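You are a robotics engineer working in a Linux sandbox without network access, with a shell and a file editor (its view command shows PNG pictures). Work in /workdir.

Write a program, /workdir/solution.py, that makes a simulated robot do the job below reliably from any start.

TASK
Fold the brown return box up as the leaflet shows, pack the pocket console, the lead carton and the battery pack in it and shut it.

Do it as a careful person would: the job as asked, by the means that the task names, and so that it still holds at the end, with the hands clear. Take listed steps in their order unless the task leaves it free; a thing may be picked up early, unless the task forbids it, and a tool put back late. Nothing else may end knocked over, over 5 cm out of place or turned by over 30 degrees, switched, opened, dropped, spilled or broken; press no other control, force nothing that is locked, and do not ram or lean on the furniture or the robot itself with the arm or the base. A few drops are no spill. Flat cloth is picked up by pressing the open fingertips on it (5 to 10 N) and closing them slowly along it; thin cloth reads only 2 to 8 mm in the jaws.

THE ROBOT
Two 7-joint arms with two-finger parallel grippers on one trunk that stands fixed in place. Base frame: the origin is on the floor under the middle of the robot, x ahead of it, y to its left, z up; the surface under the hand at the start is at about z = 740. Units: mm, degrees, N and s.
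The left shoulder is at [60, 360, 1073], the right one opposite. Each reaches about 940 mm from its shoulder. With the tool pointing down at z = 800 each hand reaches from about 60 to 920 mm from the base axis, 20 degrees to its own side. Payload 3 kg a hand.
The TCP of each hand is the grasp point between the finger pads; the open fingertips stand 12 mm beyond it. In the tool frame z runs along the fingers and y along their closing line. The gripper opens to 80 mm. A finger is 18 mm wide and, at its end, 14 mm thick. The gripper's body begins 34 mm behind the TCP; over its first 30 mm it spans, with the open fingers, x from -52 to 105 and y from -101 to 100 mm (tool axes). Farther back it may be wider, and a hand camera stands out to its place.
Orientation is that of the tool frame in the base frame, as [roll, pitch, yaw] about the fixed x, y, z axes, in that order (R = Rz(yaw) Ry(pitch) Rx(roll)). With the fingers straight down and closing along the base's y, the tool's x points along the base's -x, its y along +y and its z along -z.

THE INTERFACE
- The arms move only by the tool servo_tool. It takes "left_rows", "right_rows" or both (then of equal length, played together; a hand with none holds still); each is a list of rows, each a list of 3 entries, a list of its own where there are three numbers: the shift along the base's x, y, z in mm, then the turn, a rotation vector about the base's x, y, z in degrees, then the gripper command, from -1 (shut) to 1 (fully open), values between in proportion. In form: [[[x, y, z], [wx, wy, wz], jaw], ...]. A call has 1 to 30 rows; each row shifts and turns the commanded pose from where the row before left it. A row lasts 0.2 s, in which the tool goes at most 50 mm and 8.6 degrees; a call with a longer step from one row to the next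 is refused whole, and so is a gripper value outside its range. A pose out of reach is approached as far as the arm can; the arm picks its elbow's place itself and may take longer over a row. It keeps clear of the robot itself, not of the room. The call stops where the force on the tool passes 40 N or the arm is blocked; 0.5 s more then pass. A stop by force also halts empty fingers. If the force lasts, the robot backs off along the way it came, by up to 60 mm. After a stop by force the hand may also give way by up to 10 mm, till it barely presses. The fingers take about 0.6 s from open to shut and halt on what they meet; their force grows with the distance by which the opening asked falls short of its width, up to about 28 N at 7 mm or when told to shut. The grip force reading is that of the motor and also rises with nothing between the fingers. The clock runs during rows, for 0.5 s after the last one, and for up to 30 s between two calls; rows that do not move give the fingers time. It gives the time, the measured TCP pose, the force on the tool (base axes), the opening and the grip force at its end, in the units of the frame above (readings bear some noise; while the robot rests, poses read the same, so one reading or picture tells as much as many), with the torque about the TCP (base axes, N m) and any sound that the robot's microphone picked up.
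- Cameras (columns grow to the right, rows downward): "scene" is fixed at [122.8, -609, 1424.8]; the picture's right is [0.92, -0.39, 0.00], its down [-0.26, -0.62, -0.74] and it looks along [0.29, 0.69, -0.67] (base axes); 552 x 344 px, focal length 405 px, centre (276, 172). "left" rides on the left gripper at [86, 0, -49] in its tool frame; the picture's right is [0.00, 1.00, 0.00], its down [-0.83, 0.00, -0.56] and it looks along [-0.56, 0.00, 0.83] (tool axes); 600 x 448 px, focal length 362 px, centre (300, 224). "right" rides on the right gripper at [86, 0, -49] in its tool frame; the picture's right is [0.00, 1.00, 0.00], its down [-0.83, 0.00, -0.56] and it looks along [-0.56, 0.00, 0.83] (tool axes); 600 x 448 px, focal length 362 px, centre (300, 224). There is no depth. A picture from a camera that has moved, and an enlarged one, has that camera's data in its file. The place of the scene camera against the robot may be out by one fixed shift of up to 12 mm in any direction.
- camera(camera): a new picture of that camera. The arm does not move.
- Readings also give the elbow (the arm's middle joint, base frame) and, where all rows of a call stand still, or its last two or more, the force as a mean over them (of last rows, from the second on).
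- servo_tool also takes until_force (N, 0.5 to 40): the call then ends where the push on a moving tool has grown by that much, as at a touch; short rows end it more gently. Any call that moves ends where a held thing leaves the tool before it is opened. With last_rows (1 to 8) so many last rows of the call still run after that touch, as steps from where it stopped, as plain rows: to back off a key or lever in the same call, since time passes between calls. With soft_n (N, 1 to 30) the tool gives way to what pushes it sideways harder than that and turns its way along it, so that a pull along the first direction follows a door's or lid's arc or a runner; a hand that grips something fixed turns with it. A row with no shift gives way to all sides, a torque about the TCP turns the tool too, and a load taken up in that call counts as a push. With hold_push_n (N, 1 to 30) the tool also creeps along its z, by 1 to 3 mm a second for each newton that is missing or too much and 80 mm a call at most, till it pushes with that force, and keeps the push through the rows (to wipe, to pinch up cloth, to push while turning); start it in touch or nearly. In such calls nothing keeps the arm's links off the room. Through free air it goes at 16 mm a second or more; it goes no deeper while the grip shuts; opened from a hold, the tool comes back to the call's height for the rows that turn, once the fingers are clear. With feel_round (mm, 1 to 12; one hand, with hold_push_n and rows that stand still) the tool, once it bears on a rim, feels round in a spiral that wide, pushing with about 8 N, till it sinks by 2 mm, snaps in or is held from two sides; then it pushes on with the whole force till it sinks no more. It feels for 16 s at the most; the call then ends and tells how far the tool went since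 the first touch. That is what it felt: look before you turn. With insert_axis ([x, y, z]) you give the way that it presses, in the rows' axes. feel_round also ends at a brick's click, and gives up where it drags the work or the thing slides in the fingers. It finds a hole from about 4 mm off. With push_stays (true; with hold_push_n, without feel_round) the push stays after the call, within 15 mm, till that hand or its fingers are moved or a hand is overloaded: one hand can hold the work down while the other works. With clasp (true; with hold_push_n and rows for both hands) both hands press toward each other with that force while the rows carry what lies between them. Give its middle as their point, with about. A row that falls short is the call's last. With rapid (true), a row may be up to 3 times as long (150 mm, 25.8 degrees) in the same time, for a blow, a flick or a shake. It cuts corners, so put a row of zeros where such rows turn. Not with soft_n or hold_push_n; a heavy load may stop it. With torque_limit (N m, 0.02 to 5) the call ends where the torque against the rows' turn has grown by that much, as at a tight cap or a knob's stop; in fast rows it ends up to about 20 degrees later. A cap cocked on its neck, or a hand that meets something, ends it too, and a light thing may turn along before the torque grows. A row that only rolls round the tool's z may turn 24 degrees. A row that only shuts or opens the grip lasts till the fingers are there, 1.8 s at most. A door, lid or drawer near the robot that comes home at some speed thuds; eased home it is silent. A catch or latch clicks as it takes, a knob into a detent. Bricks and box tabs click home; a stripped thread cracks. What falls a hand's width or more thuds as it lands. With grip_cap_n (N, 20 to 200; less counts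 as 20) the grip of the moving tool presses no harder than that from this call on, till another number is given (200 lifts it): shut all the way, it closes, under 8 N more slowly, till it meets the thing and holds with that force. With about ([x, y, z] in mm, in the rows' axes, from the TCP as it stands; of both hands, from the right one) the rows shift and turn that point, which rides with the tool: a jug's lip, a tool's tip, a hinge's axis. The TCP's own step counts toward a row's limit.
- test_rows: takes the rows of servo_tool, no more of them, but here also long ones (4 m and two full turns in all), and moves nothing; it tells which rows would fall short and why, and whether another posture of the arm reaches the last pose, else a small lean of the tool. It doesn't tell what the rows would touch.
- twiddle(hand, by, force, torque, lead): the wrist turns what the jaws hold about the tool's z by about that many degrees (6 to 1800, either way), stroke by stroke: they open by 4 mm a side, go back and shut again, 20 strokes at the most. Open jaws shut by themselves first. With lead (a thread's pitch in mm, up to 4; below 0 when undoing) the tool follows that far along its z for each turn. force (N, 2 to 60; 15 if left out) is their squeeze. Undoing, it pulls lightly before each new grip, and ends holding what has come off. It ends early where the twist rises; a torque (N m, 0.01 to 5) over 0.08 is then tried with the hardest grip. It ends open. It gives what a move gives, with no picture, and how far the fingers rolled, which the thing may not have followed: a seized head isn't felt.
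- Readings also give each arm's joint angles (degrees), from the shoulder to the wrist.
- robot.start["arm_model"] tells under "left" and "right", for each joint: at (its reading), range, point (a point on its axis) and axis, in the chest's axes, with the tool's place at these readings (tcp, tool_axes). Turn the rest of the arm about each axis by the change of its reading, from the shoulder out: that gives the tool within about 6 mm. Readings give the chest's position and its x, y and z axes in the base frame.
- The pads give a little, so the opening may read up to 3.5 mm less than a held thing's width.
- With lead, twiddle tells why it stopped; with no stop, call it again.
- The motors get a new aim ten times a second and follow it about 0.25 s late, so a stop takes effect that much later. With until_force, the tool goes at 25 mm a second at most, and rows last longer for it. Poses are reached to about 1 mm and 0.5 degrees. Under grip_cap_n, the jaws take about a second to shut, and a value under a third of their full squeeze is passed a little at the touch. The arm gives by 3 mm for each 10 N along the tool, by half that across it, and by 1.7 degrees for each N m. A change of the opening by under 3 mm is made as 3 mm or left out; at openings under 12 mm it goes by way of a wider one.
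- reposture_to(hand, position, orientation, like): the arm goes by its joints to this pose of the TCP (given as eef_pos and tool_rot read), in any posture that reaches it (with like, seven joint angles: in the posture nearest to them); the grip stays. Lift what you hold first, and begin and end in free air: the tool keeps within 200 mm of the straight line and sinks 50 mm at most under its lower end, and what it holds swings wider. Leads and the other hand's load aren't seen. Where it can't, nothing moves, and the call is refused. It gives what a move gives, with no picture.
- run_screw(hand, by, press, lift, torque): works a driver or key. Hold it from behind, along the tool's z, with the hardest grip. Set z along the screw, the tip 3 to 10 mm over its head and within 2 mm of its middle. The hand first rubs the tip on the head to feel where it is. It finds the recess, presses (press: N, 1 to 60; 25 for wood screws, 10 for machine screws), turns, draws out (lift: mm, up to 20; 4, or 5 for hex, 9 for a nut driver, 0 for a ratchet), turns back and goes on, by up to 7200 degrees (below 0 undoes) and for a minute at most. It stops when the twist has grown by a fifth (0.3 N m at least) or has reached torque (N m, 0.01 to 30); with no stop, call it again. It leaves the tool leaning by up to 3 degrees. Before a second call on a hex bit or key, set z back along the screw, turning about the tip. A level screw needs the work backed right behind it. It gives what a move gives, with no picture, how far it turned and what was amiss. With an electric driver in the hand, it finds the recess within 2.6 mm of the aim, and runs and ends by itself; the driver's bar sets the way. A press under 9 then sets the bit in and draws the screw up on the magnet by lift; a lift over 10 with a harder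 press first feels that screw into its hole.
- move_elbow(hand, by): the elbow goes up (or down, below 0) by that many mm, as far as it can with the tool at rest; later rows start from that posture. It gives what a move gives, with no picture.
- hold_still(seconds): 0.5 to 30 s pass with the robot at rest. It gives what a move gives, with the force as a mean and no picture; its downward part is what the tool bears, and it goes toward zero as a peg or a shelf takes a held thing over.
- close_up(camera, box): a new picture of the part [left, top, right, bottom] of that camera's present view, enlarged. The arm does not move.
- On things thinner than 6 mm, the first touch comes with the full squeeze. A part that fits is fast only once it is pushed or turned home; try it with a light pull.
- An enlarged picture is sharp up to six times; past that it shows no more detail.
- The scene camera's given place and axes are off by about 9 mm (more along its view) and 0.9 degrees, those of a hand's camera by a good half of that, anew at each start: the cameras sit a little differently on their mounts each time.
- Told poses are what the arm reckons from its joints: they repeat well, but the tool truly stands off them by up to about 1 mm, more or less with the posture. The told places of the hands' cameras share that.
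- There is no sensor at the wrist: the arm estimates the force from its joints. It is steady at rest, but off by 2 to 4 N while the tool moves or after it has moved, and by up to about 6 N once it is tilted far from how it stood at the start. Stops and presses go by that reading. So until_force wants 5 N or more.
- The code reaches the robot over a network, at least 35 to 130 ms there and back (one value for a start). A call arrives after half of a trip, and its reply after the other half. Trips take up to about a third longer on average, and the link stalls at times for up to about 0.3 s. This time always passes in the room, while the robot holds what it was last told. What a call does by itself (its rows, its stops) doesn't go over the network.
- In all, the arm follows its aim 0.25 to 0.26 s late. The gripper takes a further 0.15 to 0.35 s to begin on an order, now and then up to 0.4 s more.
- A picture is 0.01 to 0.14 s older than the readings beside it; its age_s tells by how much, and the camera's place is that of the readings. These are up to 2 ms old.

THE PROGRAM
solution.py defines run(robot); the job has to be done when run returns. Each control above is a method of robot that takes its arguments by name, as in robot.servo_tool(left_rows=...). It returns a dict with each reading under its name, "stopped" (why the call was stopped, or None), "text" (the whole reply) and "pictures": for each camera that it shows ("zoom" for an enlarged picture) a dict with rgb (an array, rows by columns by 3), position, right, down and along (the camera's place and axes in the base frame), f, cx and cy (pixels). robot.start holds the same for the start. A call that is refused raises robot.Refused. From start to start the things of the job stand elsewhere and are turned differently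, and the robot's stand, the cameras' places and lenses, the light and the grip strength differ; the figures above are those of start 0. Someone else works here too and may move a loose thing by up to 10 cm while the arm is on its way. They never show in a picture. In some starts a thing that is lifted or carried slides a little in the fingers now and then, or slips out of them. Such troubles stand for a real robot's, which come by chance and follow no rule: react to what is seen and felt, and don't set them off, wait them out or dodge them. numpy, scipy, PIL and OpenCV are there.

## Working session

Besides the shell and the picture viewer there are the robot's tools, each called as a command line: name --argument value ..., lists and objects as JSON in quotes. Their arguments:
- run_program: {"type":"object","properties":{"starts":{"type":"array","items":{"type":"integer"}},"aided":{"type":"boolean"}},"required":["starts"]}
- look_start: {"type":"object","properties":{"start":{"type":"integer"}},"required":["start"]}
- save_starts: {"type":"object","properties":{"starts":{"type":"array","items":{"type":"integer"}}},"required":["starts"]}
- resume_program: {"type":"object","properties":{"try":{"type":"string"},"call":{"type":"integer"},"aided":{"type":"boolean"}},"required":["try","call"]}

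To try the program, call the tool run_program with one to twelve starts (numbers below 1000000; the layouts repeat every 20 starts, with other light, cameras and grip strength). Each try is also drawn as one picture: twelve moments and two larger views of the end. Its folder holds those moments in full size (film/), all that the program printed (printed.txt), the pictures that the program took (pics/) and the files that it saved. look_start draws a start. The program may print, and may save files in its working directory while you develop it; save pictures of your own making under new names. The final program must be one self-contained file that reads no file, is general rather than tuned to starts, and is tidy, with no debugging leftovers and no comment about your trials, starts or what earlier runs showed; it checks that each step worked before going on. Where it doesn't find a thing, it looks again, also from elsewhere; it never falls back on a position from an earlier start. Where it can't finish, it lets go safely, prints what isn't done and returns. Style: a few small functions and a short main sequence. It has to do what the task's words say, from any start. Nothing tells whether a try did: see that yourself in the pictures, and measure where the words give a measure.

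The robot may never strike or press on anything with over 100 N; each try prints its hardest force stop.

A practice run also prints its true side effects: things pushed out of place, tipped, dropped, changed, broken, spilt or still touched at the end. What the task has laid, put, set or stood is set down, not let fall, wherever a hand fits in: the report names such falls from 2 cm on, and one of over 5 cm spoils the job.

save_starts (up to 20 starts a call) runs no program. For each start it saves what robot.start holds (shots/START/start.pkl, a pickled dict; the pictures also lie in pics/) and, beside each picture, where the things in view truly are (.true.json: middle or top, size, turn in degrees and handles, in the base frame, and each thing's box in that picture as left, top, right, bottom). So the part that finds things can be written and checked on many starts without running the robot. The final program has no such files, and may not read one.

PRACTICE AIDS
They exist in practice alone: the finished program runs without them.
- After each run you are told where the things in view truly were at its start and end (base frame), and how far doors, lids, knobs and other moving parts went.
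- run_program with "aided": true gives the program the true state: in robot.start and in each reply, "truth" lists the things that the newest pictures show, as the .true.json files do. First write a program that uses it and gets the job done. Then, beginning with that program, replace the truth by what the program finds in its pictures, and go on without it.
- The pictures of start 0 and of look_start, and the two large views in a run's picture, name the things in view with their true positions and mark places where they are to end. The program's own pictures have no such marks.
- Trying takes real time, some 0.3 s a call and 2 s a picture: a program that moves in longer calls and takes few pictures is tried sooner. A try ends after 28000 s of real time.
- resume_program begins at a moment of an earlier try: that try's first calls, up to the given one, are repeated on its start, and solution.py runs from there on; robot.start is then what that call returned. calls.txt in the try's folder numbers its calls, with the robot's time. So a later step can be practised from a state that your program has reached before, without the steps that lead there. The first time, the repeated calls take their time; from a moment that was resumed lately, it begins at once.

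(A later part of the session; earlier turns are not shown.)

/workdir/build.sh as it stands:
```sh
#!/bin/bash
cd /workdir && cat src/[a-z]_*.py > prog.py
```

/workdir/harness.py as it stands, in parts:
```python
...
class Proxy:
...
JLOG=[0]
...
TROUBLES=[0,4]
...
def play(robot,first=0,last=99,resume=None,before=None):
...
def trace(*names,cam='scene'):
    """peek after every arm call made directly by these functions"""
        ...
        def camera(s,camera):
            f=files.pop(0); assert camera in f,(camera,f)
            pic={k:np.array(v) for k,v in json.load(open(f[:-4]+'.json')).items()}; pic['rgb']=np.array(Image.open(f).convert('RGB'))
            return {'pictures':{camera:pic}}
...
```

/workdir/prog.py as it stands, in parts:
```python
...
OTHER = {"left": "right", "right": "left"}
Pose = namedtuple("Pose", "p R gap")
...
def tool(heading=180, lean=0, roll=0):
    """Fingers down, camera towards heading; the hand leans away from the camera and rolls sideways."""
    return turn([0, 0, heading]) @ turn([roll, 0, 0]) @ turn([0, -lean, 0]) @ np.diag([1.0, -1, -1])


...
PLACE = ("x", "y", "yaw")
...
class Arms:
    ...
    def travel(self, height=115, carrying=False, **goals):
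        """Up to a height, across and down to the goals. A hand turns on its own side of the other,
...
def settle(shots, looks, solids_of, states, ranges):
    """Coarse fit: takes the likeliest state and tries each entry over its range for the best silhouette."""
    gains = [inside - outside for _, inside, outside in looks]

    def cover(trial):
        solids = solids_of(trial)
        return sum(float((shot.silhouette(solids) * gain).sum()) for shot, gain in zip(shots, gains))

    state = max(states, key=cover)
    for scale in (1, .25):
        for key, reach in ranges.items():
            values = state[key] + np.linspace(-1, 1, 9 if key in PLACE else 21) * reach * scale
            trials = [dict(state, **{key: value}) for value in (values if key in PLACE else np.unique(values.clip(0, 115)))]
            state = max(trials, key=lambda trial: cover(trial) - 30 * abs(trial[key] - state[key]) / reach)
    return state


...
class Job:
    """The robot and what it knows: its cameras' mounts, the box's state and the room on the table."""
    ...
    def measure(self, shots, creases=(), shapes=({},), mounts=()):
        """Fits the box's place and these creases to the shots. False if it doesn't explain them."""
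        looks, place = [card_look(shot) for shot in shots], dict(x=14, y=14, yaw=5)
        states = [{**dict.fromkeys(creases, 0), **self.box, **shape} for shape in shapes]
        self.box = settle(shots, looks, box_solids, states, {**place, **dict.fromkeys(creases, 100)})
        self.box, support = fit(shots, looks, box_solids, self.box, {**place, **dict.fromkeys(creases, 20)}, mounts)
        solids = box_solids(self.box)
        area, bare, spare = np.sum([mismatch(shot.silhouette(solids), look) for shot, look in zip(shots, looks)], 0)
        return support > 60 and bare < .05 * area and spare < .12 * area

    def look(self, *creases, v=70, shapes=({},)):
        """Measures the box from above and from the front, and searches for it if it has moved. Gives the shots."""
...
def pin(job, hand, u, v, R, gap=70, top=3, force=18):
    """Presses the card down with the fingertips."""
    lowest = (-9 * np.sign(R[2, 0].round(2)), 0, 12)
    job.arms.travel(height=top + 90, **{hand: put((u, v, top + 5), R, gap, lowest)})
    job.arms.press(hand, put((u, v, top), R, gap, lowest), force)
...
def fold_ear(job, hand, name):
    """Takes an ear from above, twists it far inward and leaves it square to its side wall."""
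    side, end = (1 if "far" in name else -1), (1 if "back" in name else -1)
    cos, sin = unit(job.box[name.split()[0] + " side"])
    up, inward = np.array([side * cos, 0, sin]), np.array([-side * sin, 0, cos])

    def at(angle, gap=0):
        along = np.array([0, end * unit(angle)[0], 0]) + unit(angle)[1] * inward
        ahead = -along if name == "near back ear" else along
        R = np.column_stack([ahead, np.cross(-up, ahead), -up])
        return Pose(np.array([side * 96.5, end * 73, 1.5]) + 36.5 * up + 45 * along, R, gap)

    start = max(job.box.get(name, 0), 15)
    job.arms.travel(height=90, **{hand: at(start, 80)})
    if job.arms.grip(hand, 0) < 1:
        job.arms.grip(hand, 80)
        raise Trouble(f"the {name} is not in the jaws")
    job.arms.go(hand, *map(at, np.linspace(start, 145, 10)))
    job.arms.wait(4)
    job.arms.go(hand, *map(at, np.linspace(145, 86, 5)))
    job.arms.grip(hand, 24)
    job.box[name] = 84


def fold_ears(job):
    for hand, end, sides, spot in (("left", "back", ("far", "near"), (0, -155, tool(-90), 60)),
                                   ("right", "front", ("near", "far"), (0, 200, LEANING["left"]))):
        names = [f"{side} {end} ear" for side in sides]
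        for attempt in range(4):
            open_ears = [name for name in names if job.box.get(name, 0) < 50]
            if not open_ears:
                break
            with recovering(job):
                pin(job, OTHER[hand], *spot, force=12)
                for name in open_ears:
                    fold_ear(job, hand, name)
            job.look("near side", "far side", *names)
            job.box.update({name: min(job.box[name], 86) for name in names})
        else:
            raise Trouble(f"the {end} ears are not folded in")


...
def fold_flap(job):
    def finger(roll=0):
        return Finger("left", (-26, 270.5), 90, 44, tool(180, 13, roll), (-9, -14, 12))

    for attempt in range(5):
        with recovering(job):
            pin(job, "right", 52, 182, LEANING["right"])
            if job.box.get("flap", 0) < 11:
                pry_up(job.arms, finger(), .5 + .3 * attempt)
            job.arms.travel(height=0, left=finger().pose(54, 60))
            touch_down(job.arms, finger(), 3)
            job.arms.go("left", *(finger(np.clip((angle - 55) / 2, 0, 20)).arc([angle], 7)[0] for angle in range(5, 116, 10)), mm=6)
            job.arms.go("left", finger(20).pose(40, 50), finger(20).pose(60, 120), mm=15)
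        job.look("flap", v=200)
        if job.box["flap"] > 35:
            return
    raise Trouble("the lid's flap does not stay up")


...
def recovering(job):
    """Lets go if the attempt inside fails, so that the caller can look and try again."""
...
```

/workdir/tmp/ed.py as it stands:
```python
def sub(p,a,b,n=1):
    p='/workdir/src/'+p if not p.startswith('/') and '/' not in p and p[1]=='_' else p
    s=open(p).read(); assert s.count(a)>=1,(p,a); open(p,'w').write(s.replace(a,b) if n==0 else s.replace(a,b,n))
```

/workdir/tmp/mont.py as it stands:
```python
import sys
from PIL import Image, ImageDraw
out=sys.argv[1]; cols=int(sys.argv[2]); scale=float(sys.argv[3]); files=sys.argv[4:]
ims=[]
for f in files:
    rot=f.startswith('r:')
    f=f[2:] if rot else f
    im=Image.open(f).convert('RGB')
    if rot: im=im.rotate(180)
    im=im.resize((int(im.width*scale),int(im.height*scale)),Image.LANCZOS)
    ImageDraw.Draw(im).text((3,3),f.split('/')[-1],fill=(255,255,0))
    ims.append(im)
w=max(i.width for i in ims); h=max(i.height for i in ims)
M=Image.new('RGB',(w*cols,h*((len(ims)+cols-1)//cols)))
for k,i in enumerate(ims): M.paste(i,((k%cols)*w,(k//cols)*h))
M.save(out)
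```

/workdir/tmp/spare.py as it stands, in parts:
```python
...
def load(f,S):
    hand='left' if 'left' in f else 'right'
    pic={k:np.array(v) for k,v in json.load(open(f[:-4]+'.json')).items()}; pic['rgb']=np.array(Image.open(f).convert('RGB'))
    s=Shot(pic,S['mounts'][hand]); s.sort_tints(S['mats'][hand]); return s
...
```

View /workdir/tmp/m.png

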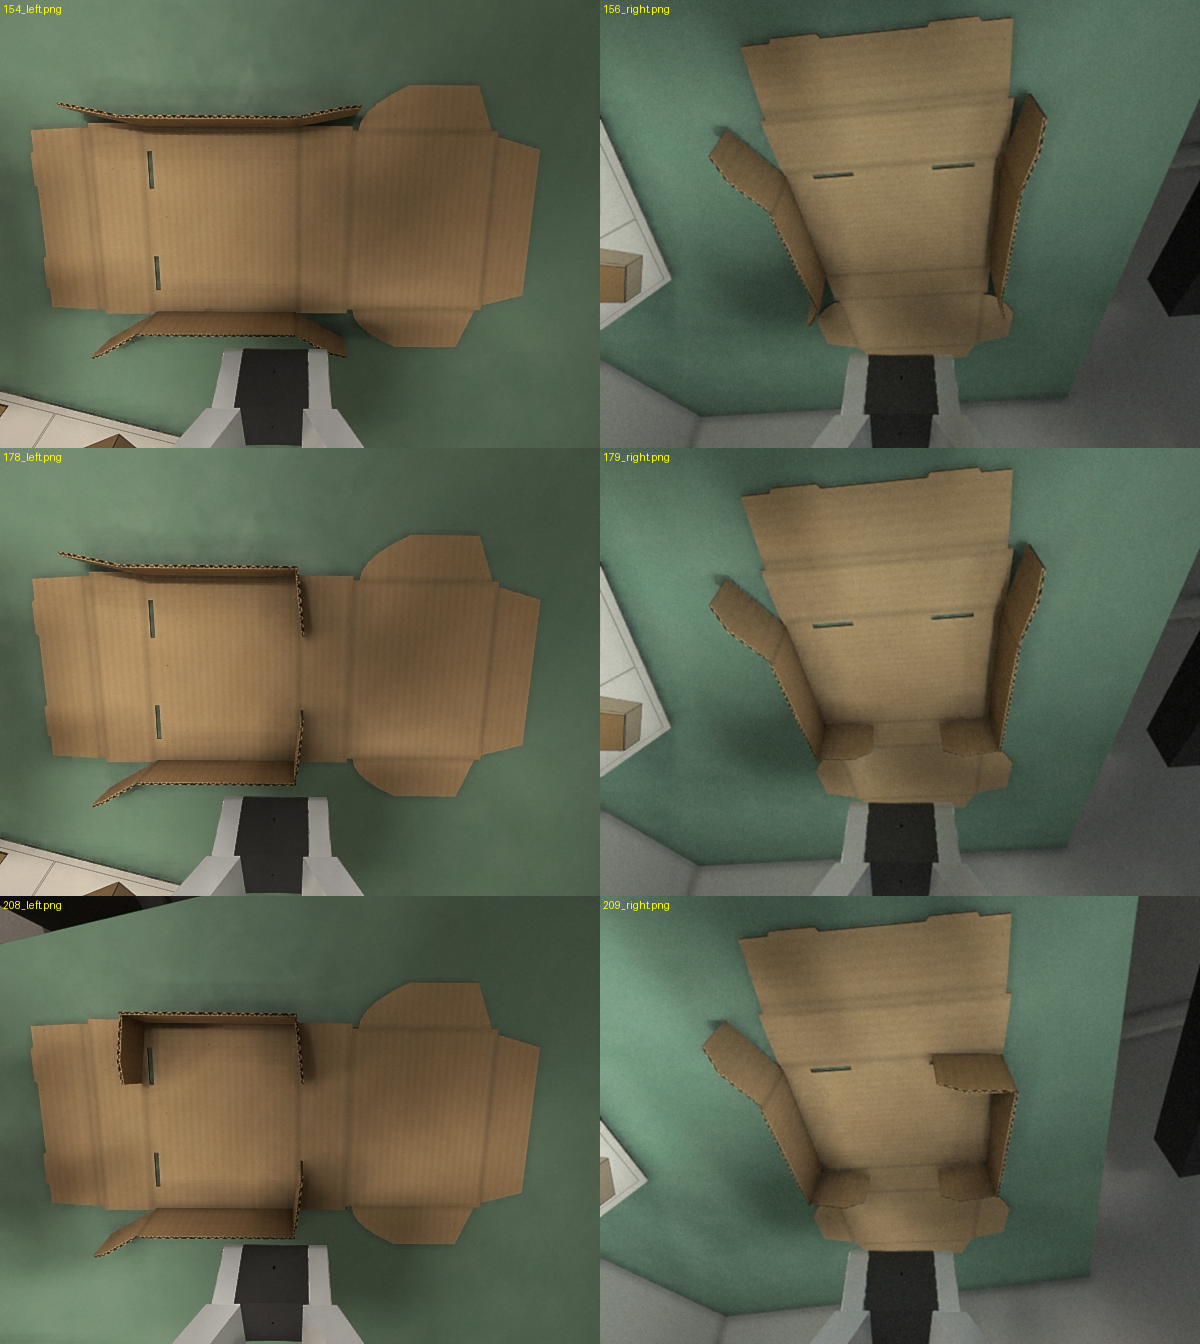

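```bash
cd /workdir; cat tmp/ed.py; cat > tmp/e1.py <<'EOF'
import sys; sys.path.insert(0,'/workdir/tmp')
from ed import sub
sub('src/c_seeing.py','''            values = state[key] + np.linspace(-1, 1, 9 if key in PLACE else 21) * reach * scale
            trials = [dict(state, **{key: value}) for value in (values if key in PLACE else np.unique(values.clip(0, 115)))]
''','''            values = state[key] + np.linspace(-1, 1, 9 if key in PLACE else 31) * reach * scale
            if key not in PLACE:  # only an ear can also bend outward
                values = np.unique(values.clip(-70 if "ear" in key.split() else 0, 115))
            trials = [dict(state, **{key: value}) for value in values]
''')
sub('src/d_job.py','dict.fromkeys(creases, 100)','dict.fromkeys(creases, 150)')
sub('src/e_folding.py','''    start = max(job.box.get(name, 0), 15)
''','''    start = job.box[name] + 15
''')
sub('src/e_folding.py','''        for attempt in range(4):
            open_ears = [name for name in names if job.box.get(name, 0) < 50]
            if not open_ears:
                break
            with recovering(job):
                pin(job, OTHER[hand], *spot, force=12)
                for name in open_ears:
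                    fold_ear(job, hand, name)
            job.look("near side", "far side", *names)
            job.box.update({name: min(job.box[name], 86) for name in names})
        else:
''','''        for attempt in range(5):
            job.look("near side", "far side", *names)
            job.box.update({name: min(job.box[name], 86) for name in names})
            open_ears = [name for name in names if job.box[name] < 50]
            if not open_ears:
                break
            with recovering(job):
                pin(job, OTHER[hand], *spot, force=12)
                for name in open_ears:
                    fold_ear(job, hand, name)
        else:
''')
EOF
python3 tmp/e1.py; ./build.sh
cat > tmp/t_ear.py <<'EOF'
import sys; sys.path.insert(0,'/workdir'); sys.path.insert(0,'/workdir/tmp')
from spare import *
import prog, time, types
from multiprocessing import Pool
def meas(shots,box,creases):
    job=Job.__new__(Job); job.box=dict(box); ok=job.measure(shots,creases); return job.box,ok
def shots_at(d,n,S):
    cams=[int(l.split()[0]) for l in open(d+'/calls.txt') if l.split()[0].isdigit() and l.split()[-1]=='camera']
    files=[f for f in sorted(glob.glob(d+'/pics/*.png')) if '/000_' not in f]
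    i=max(j for j,c in enumerate(cams) if c<=n); return [load(f,S) for f in files[i-1:i+1]]
def one(d):
    line=[]
    for k in (3,4):
        S=pickle.load(open(f'{d}/job{k}.pkl','rb')); shots=shots_at(d,S['n'],S)
        for end in ('back','front'):
            names=[f'{s} {end} ear' for s in ('near','far')]
            box=dict(S['box']); 
            if k==4: box.update(dict.fromkeys(names,84))
            b,ok=meas(shots,box,('near side','far side',*names)); line.append(f"{ok:d} {b['near side']:.0f},{b['far side']:.0f}:{b[names[0]]:.0f},{b[names[1]]:.0f}")
    return d[-2:]+' '+' | '.join(line)
if __name__=='__main__':
    with Pool(2) as p: print(*p.map(one,sorted(glob.glob('/workdir/runs/118_*'))),sep='\n')
EOF
time python3 tmp/t_ear.py
```

```text
def sub(p,a,b,n=1):
    p='/workdir/src/'+p if not p.startswith('/') and '/' not in p and p[1]=='_' else p
    s=open(p).read(); assert s.count(a)>=1,(p,a); open(p,'w').write(s.replace(a,b) if n==0 else s.replace(a,b,n))
64 1 87,91:-10,-29 | 1 87,91:-11,-32 | 1 87,82:90,82 | 1 87,82:81,86
67 1 87,91:-10,-28 | 1 87,91:-10,-30 | 1 87,92:74,82 | 1 87,92:81,87
68 1 87,91:-8,-29 | 1 87,91:-9,-31 | 1 87,91:82,81 | 1 87,91:84,90
69 1 87,90:-10,-29 | 1 87,90:-10,-31 | 1 88,91:83,83 | 1 88,91:103,88
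71 1 87,90:-9,-28 | 1 87,91:-9,-30 | 1 87,91:83,81 | 1 87,91:102,86
72 1 88,90:-11,-29 | 1 87,90:-12,-32 | 1 88,84:81,80 | 1 88,84:78,-32
73 1 88,91:-11,-29 | 1 88,91:-11,-31 | 1 88,92:87,79 | 1 88,92:74,91
75 1 88,91:-11,-29 | 1 88,91:-11,-30 | 1 88,92:81,82 | 1 88,92:97,87
78 1 87,91:-8,-25 | 1 87,91:-9,-27 | 1 87,92:81,81 | 1 87,92:88,90
79 1 87,91:-9,-29 | 1 87,91:-10,-31 | 1 87,91:77,81 | 1 87,91:89,87
real	0m14.803s
user	0m24.207s
sys	0m0.279s
```

```bash
cd /workdir; cat > solution.py <<'EOF'
import sys; sys.path.insert(0,'/workdir')
from harness import *
def run(robot):
    TROUBLES[1]=9; JLOG[0]=1
    play(robot,3,4,resume='118_start72',before=lambda job: trace('fold_ear'))
EOF
```

```text
(no output)
```

resume_program --try "118_start72" --call 126 --aided true

```text
start 72: the program ran to its end; ended at 359 s after 75 calls; force stops 0; side effects: none; picture: runs/119_start72/film.png
truly, at the start (base frame, mm): brown return box middle [489.0, 133.0, 741.0], turned 21.0 degrees; pocket console middle [513.0, -263.0, 757.0], turned 64.0 degrees; brown return box inside top [489.0, 135.0, 743.0], turned 21.0 degrees; lead carton middle [435.0, -219.0, 758.0], turned 57.0 degrees; battery pack middle [361.0, -177.0, 756.0], turned 67.0 degrees; brown return box right side middle [603.0, 177.0, 741.0], turned to 0.0 degrees (shut 90.0, open 0.0); brown return box right back ear middle [567.0, 272.0, 741.0], turned to 0.0 degrees (shut 90.0, open 0.0); brown return box back wall middle [453.0, 229.0, 741.0], turned to -0.0 degrees (shut 90.0, open 0.0); brown return box right front ear middle [640.0, 81.0, 741.0], turned to -0.0 degrees (shut 90.0, open 0.0); brown return box front wall middle [526.0, 38.0, 741.0], turned to -0.0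 degrees (shut 90.0, open 0.0); order board middle [444.0, -224.0, 744.0], turned 61.0 degrees; brown return box right lid wing middle [521.0, 362.0, 741.0], turned to 0.0 degrees (shut 90.0, open 0.0); brown return box lid middle [418.0, 320.0, 741.0], turned to 0.0 degrees (shut 90.0, open 0.0); brown return box wall top middle [536.0, 11.0, 741.0], turned to -0.0 degrees (shut 90.0, open 0.0); box leaflet middle [798.0, 67.0, 873.0], turned -110.0 degrees; yellow cloth middle [749.0, -313.0, 766.0], its own corners [[750.0, -331.0, 741.0], [741.0, -208.0, 741.0], [727.0, -393.0, 755.0], [770.0, -427.0, 741.0]], 20% lying open
truly, at the end (base frame, mm): brown return box middle [497.0, 256.0, 742.0], turned -4.0 degrees; brown return box inside top [497.0, 258.0, 743.0], turned -4.0 degrees; brown return box left front ear middle [424.0, 185.0, 768.0], turned to 84.1 degrees (shut 90.0, open 0.0); brown return box inner wall middle [486.0, 97.0, 742.0], turned to 0.1 degrees (shut 90.0, open 0.0); brown return box wall top middle [488.0, 125.0, 742.0], turned to -0.1 degrees (shut 90.0, open 0.0); brown return box front wall middle [490.0, 154.0, 742.0], turned to 0.0 degrees (shut 90.0, open 0.0); brown return box right front ear middle [558.0, 176.0, 766.0], turned to 84.2 degrees (shut 90.0, open 0.0); brown return box left back ear middle [433.0, 336.0, 768.0], turned to 84.3 degrees (shut 90.0, open 0.0); brown return box right back ear middle [569.0, 328.0, 766.0], turned to 84.0 degrees (shut 90.0, open 0.0); brown return box left side middle [399.0, 262.0, 767.0], turned to 87.8 degrees (shut 90.0, open 0.0); brown return box back wall middle [503.0, 358.0, 742.0], turned to -0.0 degrees (shut 90.0, open 0.0); brown return box right side middle [592.0,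 250.0, 767.0], turned to 91.9 degrees (shut 90.0, open 0.0); brown return box lid middle [509.0, 455.0, 741.0], turned to 0.0 degrees (shut 90.0, open 0.0); brown return box left lid wing middle [398.0, 465.0, 742.0], turned to 0.1 degrees (shut 90.0, open 0.0); brown return box right lid wing middle [621.0, 451.0, 742.0], turned to 0.4 degrees (shut 90.0, open 0.0); box leaflet middle [798.0, 67.0, 873.0], turned -110.0 degrees
truly, parts that move: brown return box right side turns from 90 (shut) to 0 (open) degrees: 0 at the start, 0 to 154.3 on the way, 91.9 at the end; brown return box right back ear turns from 90 (shut) to 0 (open) degrees: 0 at the start, -54.9 to 144.9 on the way, 84 at the end; brown return box back wall turns from 90 (shut) to 0 (open) degrees: -0 at the start, -0.9 to 0.1 on the way, -0 at the end; brown return box right front ear turns from 90 (shut) to 0 (open) degrees: -0 at the start, -57.5 to 145.1 on the way, 84.2 at the end; brown return box front wall turns from 90 (shut) to 0 (open) degrees: -0 at the start, -0.1 to 0.5 on the way, 0 at the end; brown return box right lid wing turns from 90 (shut) to 0 (open) degrees: 0 at the start, 0 to 0.4 on the way, 0.4 at the end; brown return box lid turns from 90 (shut) to 0 (open) degrees: 0 at the start, 0 to 0.4 on the way, 0 at the end; brown return box wall top turns from 90 (shut) to 0 (open) degrees: -0 at the start, -0.2 to -0 on the way, -0.1 at the end
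```

```bash
cd /workdir; ./l 200 70
```

```text
/workdir/runs/119_start72
== 3 fold the ears in from call 127
#132 (496,255,-4) ns=87 fs=90
   J (12,-1,-7,125,-0,81,1) (40,13,7,120,8,38,-39)
#140 fold_ear:808 l:(107,117,38) F(-0,0,0) o80 r:(1,-154,15) F(-3,-5,16) o60  (1,1)
#142 fold_ear:809 l:(108,117,38) F(0,1,-2) o3 r:(1,-154,15) F(-3,-5,16) o60 fbe=-14 (1,1)
#144 fold_ear:812 l:(72,38,39) F(-1,5,2) o3 r:(1,-154,15) F(-2,-5,17) o60 fbe=145 (1,1)
#146 fold_ear:813 l:(72,38,39) F(-1,5,1) o3 r:(1,-154,15) F(-2,-5,16) o60  (1,1)
#148 fold_ear:814 l:(53,77,38) F(3,0,1) o3 r:(1,-154,15) F(-3,-5,17) o60 fbe=86 (1,1)
#150 fold_ear:815 l:(52,76,38) F(4,-2,-0) o24 r:(1,-154,15) F(-2,-4,16) o60 fbe=84 (1,1)
#152 fold_ear:808 l:(-94,118,38) F(3,1,-1) o80 r:(1,-154,15) F(-3,-4,16) o60  (1,1)
#154 fold_ear:809 l:(-94,118,39) F(1,1,-2) o3 r:(1,-154,15) F(-2,-5,16) o60 nbe=4 (1,1)
#156 fold_ear:812 l:(-73,38,40) F(2,8,0) o3 r:(1,-154,15) F(-2,-4,16) o60 nbe=145 (1,1)
#158 fold_ear:813 l:(-73,38,40) F(2,6,0) o3 r:(1,-154,15) F(-2,-5,16) o60  (1,1)
#160 fold_ear:814 l:(-54,77,40) F(-1,0,-0) o3 r:(1,-154,15) F(-2,-4,16) o60 nbe=87 (-0,1)
#162 fold_ear:815 l:(-53,76,40) F(1,-2,2) o24 r:(1,-154,15) F(-2,-4,16) o60 nbe=84 (-0,1)
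#166 
   J (2,-2,3,125,0,81,0) (41,13,6,121,8,38,-39)
#170 
   J (2,-2,3,125,0,81,1) (41,13,6,120,8,38,-39)
#174 fold_ear:808 l:(0,198,18) F(-2,-5,20) o70 r:(-95,-118,38) F(0,-0,0) o80  (-0,0)
#176 fold_ear:809 l:(0,198,18) F(-2,-5,20) o70 r:(-95,-118,39) F(0,3,1) o3 nfe=4 (-0,0)
#178 fold_ear:812 l:(0,198,18) F(-2,-5,20) o70 r:(-72,-37,40) F(1,-3,3) o3 nfe=145 (-0,0)
#180 fold_ear:813 l:(0,198,18) F(-2,-5,20) o70 r:(-72,-37,40) F(1,-2,2) o3  (-0,0)
#182 fold_ear:814 l:(1,199,18) F(-1,-5,19) o70 r:(-53,-76,40) F(2,-0,1) o3 nfe=86 (-0,0)
#184 fold_ear:815 l:(1,199,18) F(-2,-5,20) o70 r:(-53,-76,40) F(1,2,0) o24  (-0,0)
#186 fold_ear:808 l:(1,199,18) F(-2,-5,20) o70 r:(108,-116,38) F(2,0,1) o80  (-0,0)
#188 fold_ear:809 l:(1,199,18) F(-2,-5,20) o70 r:(108,-116,38) F(2,3,2) o3 ffe=-17 (-0,0)
#190 fold_ear:812 l:(1,199,18) F(-2,-5,21) o70 r:(71,-37,37) F(2,-6,2) o3 fs=92 ffe=145 (-0,0)
#192 fold_ear:813 l:(1,199,18) F(-1,-5,20) o70 r:(70,-37,37) F(2,-5,2) o3  (-0,0)
#194 fold_ear:814 l:(1,199,18) F(-1,-4,20) o70 r:(52,-76,37) F(2,0,1) o3 ffe=86 (1,0)
#196 fold_ear:815 l:(1,199,18) F(-1,-5,20) o70 r:(51,-75,37) F(1,-0,1) o24  (1,0)
#201 
   J (4,-2,0,125,0,81,0) (42,13,5,120,8,38,-40)
== 4 end at call 201
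```

```bash
cd /workdir; cp prog.py tmp/good_119.py; ls tmp/*.png | head -50; ls runs | head -8; ls *.md *.txt 2>/dev/null; grep -l close_up runs/*/calls.txt | head
```

```text
tmp/m.png
tmp/m2.png
tmp/o.png
tmp/scenes0.png
tmp/scenes1.png
003_start0
004_start0
005_start18
006_start18
007_start5
008_start5
009_start5
010_start5
runs/003_start0/calls.txt
runs/004_start0/calls.txt
runs/031_start5/calls.txt
runs/097_start12/calls.txt
runs/111_start14/calls.txt
```

```bash
cd /workdir; ls runs/003_start0/pics runs/004_start0/pics runs/111_start14/pics | head -60; grep -n close_up runs/{003_start0,004_start0,111_start14}/calls.txt
```

```text
runs/111_start14/pics:
276_right.json
276_right.png
277_scene.json
277_scene.png
278_zoom.json
278_zoom.png
runs/003_start0/calls.txt:4:4 3.8 s close_up
runs/003_start0/calls.txt:5:5 4.0 s close_up
runs/003_start0/calls.txt:6:6 4.1 s close_up
runs/003_start0/calls.txt:11:11 7.6 s close_up
runs/003_start0/calls.txt:12:12 7.8 s close_up
runs/003_start0/calls.txt:13:13 7.9 s close_up
runs/003_start0/calls.txt:14:14 8.0 s close_up
runs/004_start0/calls.txt:7:7 8.2 s close_up
runs/004_start0/calls.txt:8:8 8.3 s close_up
runs/004_start0/calls.txt:9:9 8.4 s close_up
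runs/004_start0/calls.txt:10:10 8.5 s close_up
runs/004_start0/calls.txt:11:11 8.6 s close_up
runs/004_start0/calls.txt:12:12 8.7 s close_up
runs/004_start0/calls.txt:13:13 8.8 s close_up
runs/004_start0/calls.txt:14:14 9.0 s close_up
runs/004_start0/calls.txt:23:23 17.7 s close_up
runs/004_start0/calls.txt:28:28 21.4 s close_up
runs/004_start0/calls.txt:33:33 25.4 s close_up
runs/004_start0/calls.txt:38:38 30.4 s close_up
runs/004_start0/calls.txt:43:43 34.1 s close_up
runs/004_start0/calls.txt:48:48 38.1 s close_up
runs/004_start0/calls.txt:56:56 49.3 s close_up
runs/004_start0/calls.txt:61:61 55.3 s close_up
runs/004_start0/calls.txt:66:66 58.8 s close_up
runs/111_start14/calls.txt:236:236 459.0 s close_upls: cannot access 'runs/003_start0/pics': No such file or directory
ls: cannot access 'runs/004_start0/pics': No such file or directory
```

```bash
cd /workdir; ls runs/004_start0 runs/003_start0; cat runs/004_start0/solution.py | head -60; df -h . | tail -1
```

```text
runs/003_start0:
calls.txt
film.png
printed.txt
solution.py

runs/004_start0:
calls.txt
film.png
printed.txt
solution.py
import numpy as np, os, json
from scipy.spatial.transform import Rotation as Rot
from PIL import Image
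def R_of(rpy): return Rot.from_euler('xyz', rpy, degrees=True).as_matrix()
def Ry(a): return Rot.from_euler('y',a,degrees=True).as_matrix()
def Rz(a): return Rot.from_euler('z',a,degrees=True).as_matrix()
def Rx(a): return Rot.from_euler('x',a,degrees=True).as_matrix()
DOWN = np.diag([-1.,1,-1])
def run(robot):
    st = robot.start
    def go(hand, p, R, jaw=1):
        nonlocal st
        for k in range(2):
            p0=np.array(st[hand+'_eef_pos']); R0=R_of(st[hand+'_tool_rot'])
            d=np.array(p)-p0; w=Rot.from_matrix(R@R0.T).as_rotvec(degrees=True)
            n=int(max(np.linalg.norm(d)/30, np.linalg.norm(w)/6))+1
            st=robot.servo_tool(**{hand+'_rows':[[list(d/n),list(w/n),jaw]]*n})
        st=robot.hold_still(seconds=0.5)
        print(hand,st[hand+'_eef_pos'],st[hand+'_tool_rot'],st['stopped'])
    go('right',[450,-400,1100],DOWN)
    go('left',[400,80,1080],Ry(-15)@DOWN)
    for r in range(2):
        for c in range(4):
            robot.close_up(camera='left',box=[140+c*77,255+r*72,140+c*77+96,255+r*72+72])
    go('left',[400,200,1120],Rz(-13)@Ry(15)@DOWN)
    robot.camera(camera='left')
    for x in (380,460):
      for y in (20,160,330):
        go('left',[x,y,900],Rz(-13)@Ry(20)@DOWN)
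        robot.camera(camera='left')
        robot.close_up(camera='left',box=[150,60,450,284])
    # look at the other gripper
    go('left',[450,120,1000],Rz(-90)@Ry(-56)@DOWN)
    go('right',[450,-120,960],DOWN)
    robot.camera(camera='left'); robot.close_up(camera='left',box=[200,150,400,300])
    go('right',[450,-120,960],Rz(90)@DOWN)
    robot.camera(camera='left'); robot.close_up(camera='left',box=[200,150,400,300])
    go('right',[450,-120,960],Rz(90)@DOWN,-1)
    robot.camera(camera='left'); robot.close_up(camera='left',box=[200,150,400,300])
    robot.camera(camera='right')
/dev/vda        252G  6.0G   76G   8% /
```

```bash
cd /workdir; cat > solution.py <<'EOF'
import sys; sys.path.insert(0,'/workdir')
from prog import *
def run(robot):
    job=Job(robot); a=job.arms
    a.travel(height=300,right=Pose(np.array([450,-400,360]),tool(),80))
    a.travel(height=300,left=Pose(np.array([400,80,340]),tool(180,15),80))
    robot.camera(camera='left')
    for r in range(2):
        for c in range(2):
            robot.close_up(camera='left',box=[140+c*154,255+r*72,140+c*154+174,255+r*72+90])
EOF
```

```text
(no output)
```

run_program --starts '[0]' --aided true

```text
start 0: the program ran to its end; ended at 5 s after 7 calls; force stops 0; side effects: none; picture: runs/120_start0/film.png
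truly, at the start (base frame, mm): brown return box middle [416.0, 124.0, 741.0], turned -13.0 degrees; pocket console middle [365.0, -288.0, 757.0], turned -9.0 degrees; brown return box inside top [417.0, 126.0, 743.0], turned -13.0 degrees; lead carton middle [384.0, -200.0, 758.0], turned -16.0 degrees; battery pack middle [403.0, -117.0, 756.0], turned -6.0 degrees; box leaflet middle [769.0, 80.0, 873.0], turned -90.0 degrees; order board middle [382.0, -209.0, 744.0], turned -12.0 degrees; brown return box right back ear middle [558.0, 196.0, 741.0], turned to 0.0 degrees (shut 90.0, open 0.0); brown return box right lid wing middle [570.0, 297.0, 741.0], turned to 0.0 degrees (shut 90.0, open 0.0); brown return box right side middle [536.0, 97.0, 741.0], turned to 0.0 degrees (shut 90.0, open 0.0); brown return box back wall middle [439.0, 224.0, 741.0], turned to -0.0 degrees (shut 90.0, open 0.0); brown return box lid middle [460.0, 318.0, 741.0], turned to 0.0 degrees (shut 90.0, open 0.0); brown return box inner wall middle [381.0, -32.0, 741.0], turned to -0.0 degrees (shut 90.0, open 0.0); brown return box right front ear middle [513.0, -3.0, 741.0], turned to -0.0 degrees (shut 90.0, open 0.0); brown return box wall top middle [388.0, -4.0, 741.0], turned to -0.0 degrees (shut 90.0, open 0.0); yellow cloth middle [749.0, -363.0, 766.0], its own corners [[750.0, -381.0, 741.0], [741.0, -258.0, 741.0], [727.0, -443.0, 755.0], [770.0, -477.0, 741.0]], 20% lying open
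truly, at the end (base frame, mm): brown return box middle [416.0, 124.0, 741.0], turned -13.0 degrees; pocket console middle [365.0, -288.0, 757.0], turned -9.0 degrees; brown return box inside top [417.0, 126.0, 743.0], turned -13.0 degrees; lead carton middle [384.0, -200.0, 758.0], turned -16.0 degrees; battery pack middle [403.0, -117.0, 756.0], turned -6.0 degrees; brown return box front wall middle [394.0, 24.0, 741.0], turned to -0.0 degrees (shut 90.0, open 0.0); brown return box wall top middle [388.0, -4.0, 741.0], turned to -0.0 degrees (shut 90.0, open 0.0); brown return box inner wall middle [381.0, -32.0, 741.0], turned to -0.0 degrees (shut 90.0, open 0.0); brown return box left side middle [297.0, 151.0, 741.0], turned to 0.0 degrees (shut 90.0, open 0.0); brown return box left front ear middle [275.0, 51.0, 741.0], turned to -0.0 degrees (shut 90.0, open 0.0); brown return box right side middle [536.0, 97.0, 741.0], turned to 0.0 degrees (shut 90.0, open 0.0); brown return box right front ear middle [513.0, -3.0, 741.0], turned to -0.0 degrees (shut 90.0, open 0.0); brown return box back wall middle [439.0, 224.0, 741.0], turned to -0.0 degrees (shut 90.0, open 0.0); brown return box left back ear middle [320.0, 250.0, 741.0], turned to 0.0 degrees (shut 90.0, open 0.0); brown return box right back ear middle [558.0, 196.0, 741.0], turned to 0.0 degrees (shut 90.0, open 0.0); order board middle [382.0, -209.0, 744.0], turned -12.0 degrees
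truly, parts that move: brown return box right back ear turns from 90 (shut) to 0 (open) degrees: 0 at the start, 0 to 0 on the way, 0 at the end; brown return box right lid wing turns from 90 (shut) to 0 (open) degrees: 0 at the start, 0 to 0 on the way, 0 at the end; brown return box right side turns from 90 (shut) to 0 (open) degrees: 0 at the start, 0 to 0 on the way, 0 at the end; brown return box back wall turns from 90 (shut) to 0 (open) degrees: -0 at the start, -0 to -0 on the way, -0 at the end; brown return box lid turns from 90 (shut) to 0 (open) degrees: 0 at the start, 0 to 0 on the way, 0 at the end; brown return box inner wall turns from 90 (shut) to 0 (open) degrees: -0 at the start, -0 to -0 on the way, -0 at the end; brown return box right front ear turns from 90 (shut) to 0 (open) degrees: -0 at the start, -0 to -0 on the way, -0 at the end; brown return box wall top turns from 90 (shut) to 0 (open) degrees: -0 at the start, -0 to -0 on the way, -0 at the end
```

```bash
cd /workdir; cp prog.py solution.py; d=$(ls -d runs/* | tail -1); ls $d/pics; python3 tmp/mont.py tmp/m.png 2 1 $(ls $d/pics/*.png | tail -5)
```

```text
000_left.json
000_left.png
000_right.json
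000_right.png
000_scene.json
000_scene.png
003_left.json
003_left.png
004_zoom.json
004_zoom.png
006_zoom.json
006_zoom.png
007_zoom.json
007_zoom.png
008_zoom.json
008_zoom.png
```

View /workdir/tmp/m.png

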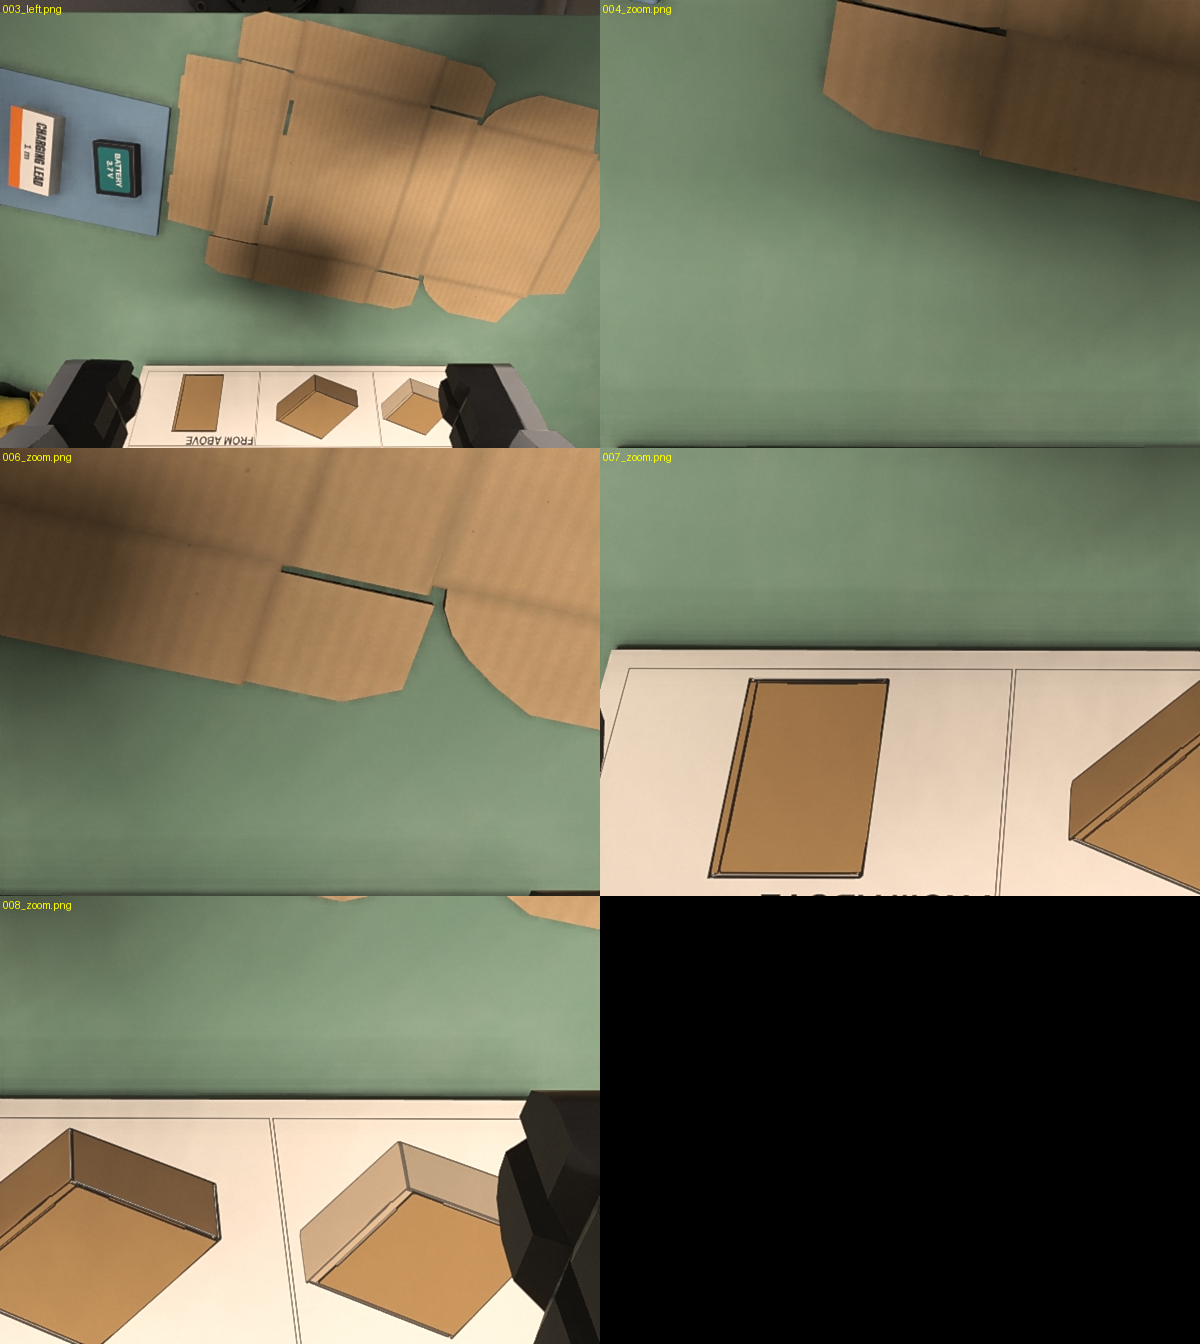

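```bash
cd /workdir; cat > solution.py <<'EOF'
import sys; sys.path.insert(0,'/workdir')
from prog import *
def run(robot):
    job=Job(robot); a=job.arms
    a.travel(height=300,right=Pose(np.array([450,-400,360]),tool(),80))
    a.travel(height=300,left=Pose(np.array([400,80,340]),tool(180,-15),80))
    robot.camera(camera='left')
    for r in range(2):
        for c in range(2):
            robot.close_up(camera='left',box=[140+c*154,250+r*72,140+c*154+174,250+r*72+90])
EOF
```

```text
(no output)
```

run_program --starts '[0]' --aided true

```text
start 0: the program ran to its end; ended at 5 s after 7 calls; force stops 0; side effects: none; picture: runs/121_start0/film.png
truly, at the start (base frame, mm): brown return box middle [416.0, 124.0, 741.0], turned -13.0 degrees; pocket console middle [365.0, -288.0, 757.0], turned -9.0 degrees; brown return box inside top [417.0, 126.0, 743.0], turned -13.0 degrees; lead carton middle [384.0, -200.0, 758.0], turned -16.0 degrees; battery pack middle [403.0, -117.0, 756.0], turned -6.0 degrees; box leaflet middle [769.0, 80.0, 873.0], turned -90.0 degrees; order board middle [382.0, -209.0, 744.0], turned -12.0 degrees; brown return box right back ear middle [558.0, 196.0, 741.0], turned to 0.0 degrees (shut 90.0, open 0.0); brown return box right lid wing middle [570.0, 297.0, 741.0], turned to 0.0 degrees (shut 90.0, open 0.0); brown return box right side middle [536.0, 97.0, 741.0], turned to 0.0 degrees (shut 90.0, open 0.0); brown return box back wall middle [439.0, 224.0, 741.0], turned to -0.0 degrees (shut 90.0, open 0.0); brown return box lid middle [460.0, 318.0, 741.0], turned to 0.0 degrees (shut 90.0, open 0.0); brown return box inner wall middle [381.0, -32.0, 741.0], turned to -0.0 degrees (shut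 90.0, open 0.0); brown return box right front ear middle [513.0, -3.0, 741.0], turned to -0.0 degrees (shut 90.0, open 0.0); brown return box wall top middle [388.0, -4.0, 741.0], turned to -0.0 degrees (shut 90.0, open 0.0); yellow cloth middle [749.0, -363.0, 766.0], its own corners [[750.0, -381.0, 741.0], [741.0, -258.0, 741.0], [727.0, -443.0, 755.0], [770.0, -477.0, 741.0]], 20% lying open
truly, at the end (base frame, mm): brown return box middle [416.0, 124.0, 741.0], turned -13.0 degrees; pocket console middle [365.0, -288.0, 757.0], turned -9.0 degrees; brown return box inside top [417.0, 126.0, 743.0], turned -13.0 degrees; lead carton middle [384.0, -200.0, 758.0], turned -16.0 degrees; battery pack middle [403.0, -117.0, 756.0], turned -6.0 degrees; brown return box front wall middle [394.0, 24.0, 741.0], turned to -0.0 degrees (shut 90.0, open 0.0); brown return box wall top middle [388.0, -4.0, 741.0], turned to -0.0 degrees (shut 90.0, open 0.0); brown return box inner wall middle [381.0, -32.0, 741.0], turned to -0.0 degrees (shut 90.0, open 0.0); brown return box left side middle [297.0, 151.0, 741.0], turned to 0.0 degrees (shut 90.0, open 0.0); brown return box left front ear middle [275.0, 51.0, 741.0], turned to -0.0 degrees (shut 90.0, open 0.0); brown return box right side middle [536.0, 97.0, 741.0], turned to 0.0 degrees (shut 90.0, open 0.0); brown return box right front ear middle [513.0, -3.0, 741.0], turned to -0.0 degrees (shut 90.0, open 0.0); brown return box back wall middle [439.0, 224.0, 741.0], turned to -0.0 degrees (shut 90.0, open 0.0); brown return box left back ear middle [320.0, 250.0, 741.0], turned to 0.0 degrees (shut 90.0, open 0.0); brown return box right back ear middle [558.0, 196.0, 741.0], turned to 0.0 degrees (shut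 90.0, open 0.0); order board middle [382.0, -209.0, 744.0], turned -12.0 degrees
truly, parts that move: brown return box right back ear turns from 90 (shut) to 0 (open) degrees: 0 at the start, 0 to 0 on the way, 0 at the end; brown return box right lid wing turns from 90 (shut) to 0 (open) degrees: 0 at the start, 0 to 0 on the way, 0 at the end; brown return box right side turns from 90 (shut) to 0 (open) degrees: 0 at the start, 0 to 0 on the way, 0 at the end; brown return box back wall turns from 90 (shut) to 0 (open) degrees: -0 at the start, -0 to -0 on the way, -0 at the end; brown return box lid turns from 90 (shut) to 0 (open) degrees: 0 at the start, 0 to 0 on the way, 0 at the end; brown return box inner wall turns from 90 (shut) to 0 (open) degrees: -0 at the start, -0 to -0 on the way, -0 at the end; brown return box right front ear turns from 90 (shut) to 0 (open) degrees: -0 at the start, -0 to -0 on the way, -0 at the end; brown return box wall top turns from 90 (shut) to 0 (open) degrees: -0 at the start, -0 to -0 on the way, -0 at the end
```

```bash
cd /workdir; cp prog.py solution.py; d=$(ls -d runs/* | tail -1); python3 tmp/mont.py tmp/m.png 2 1 $(ls $d/pics/*zoom.png | tac | sed 's/^/r:/'); cp tmp/m.png tmp/leaflet.png
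```

```text
(no output)
```

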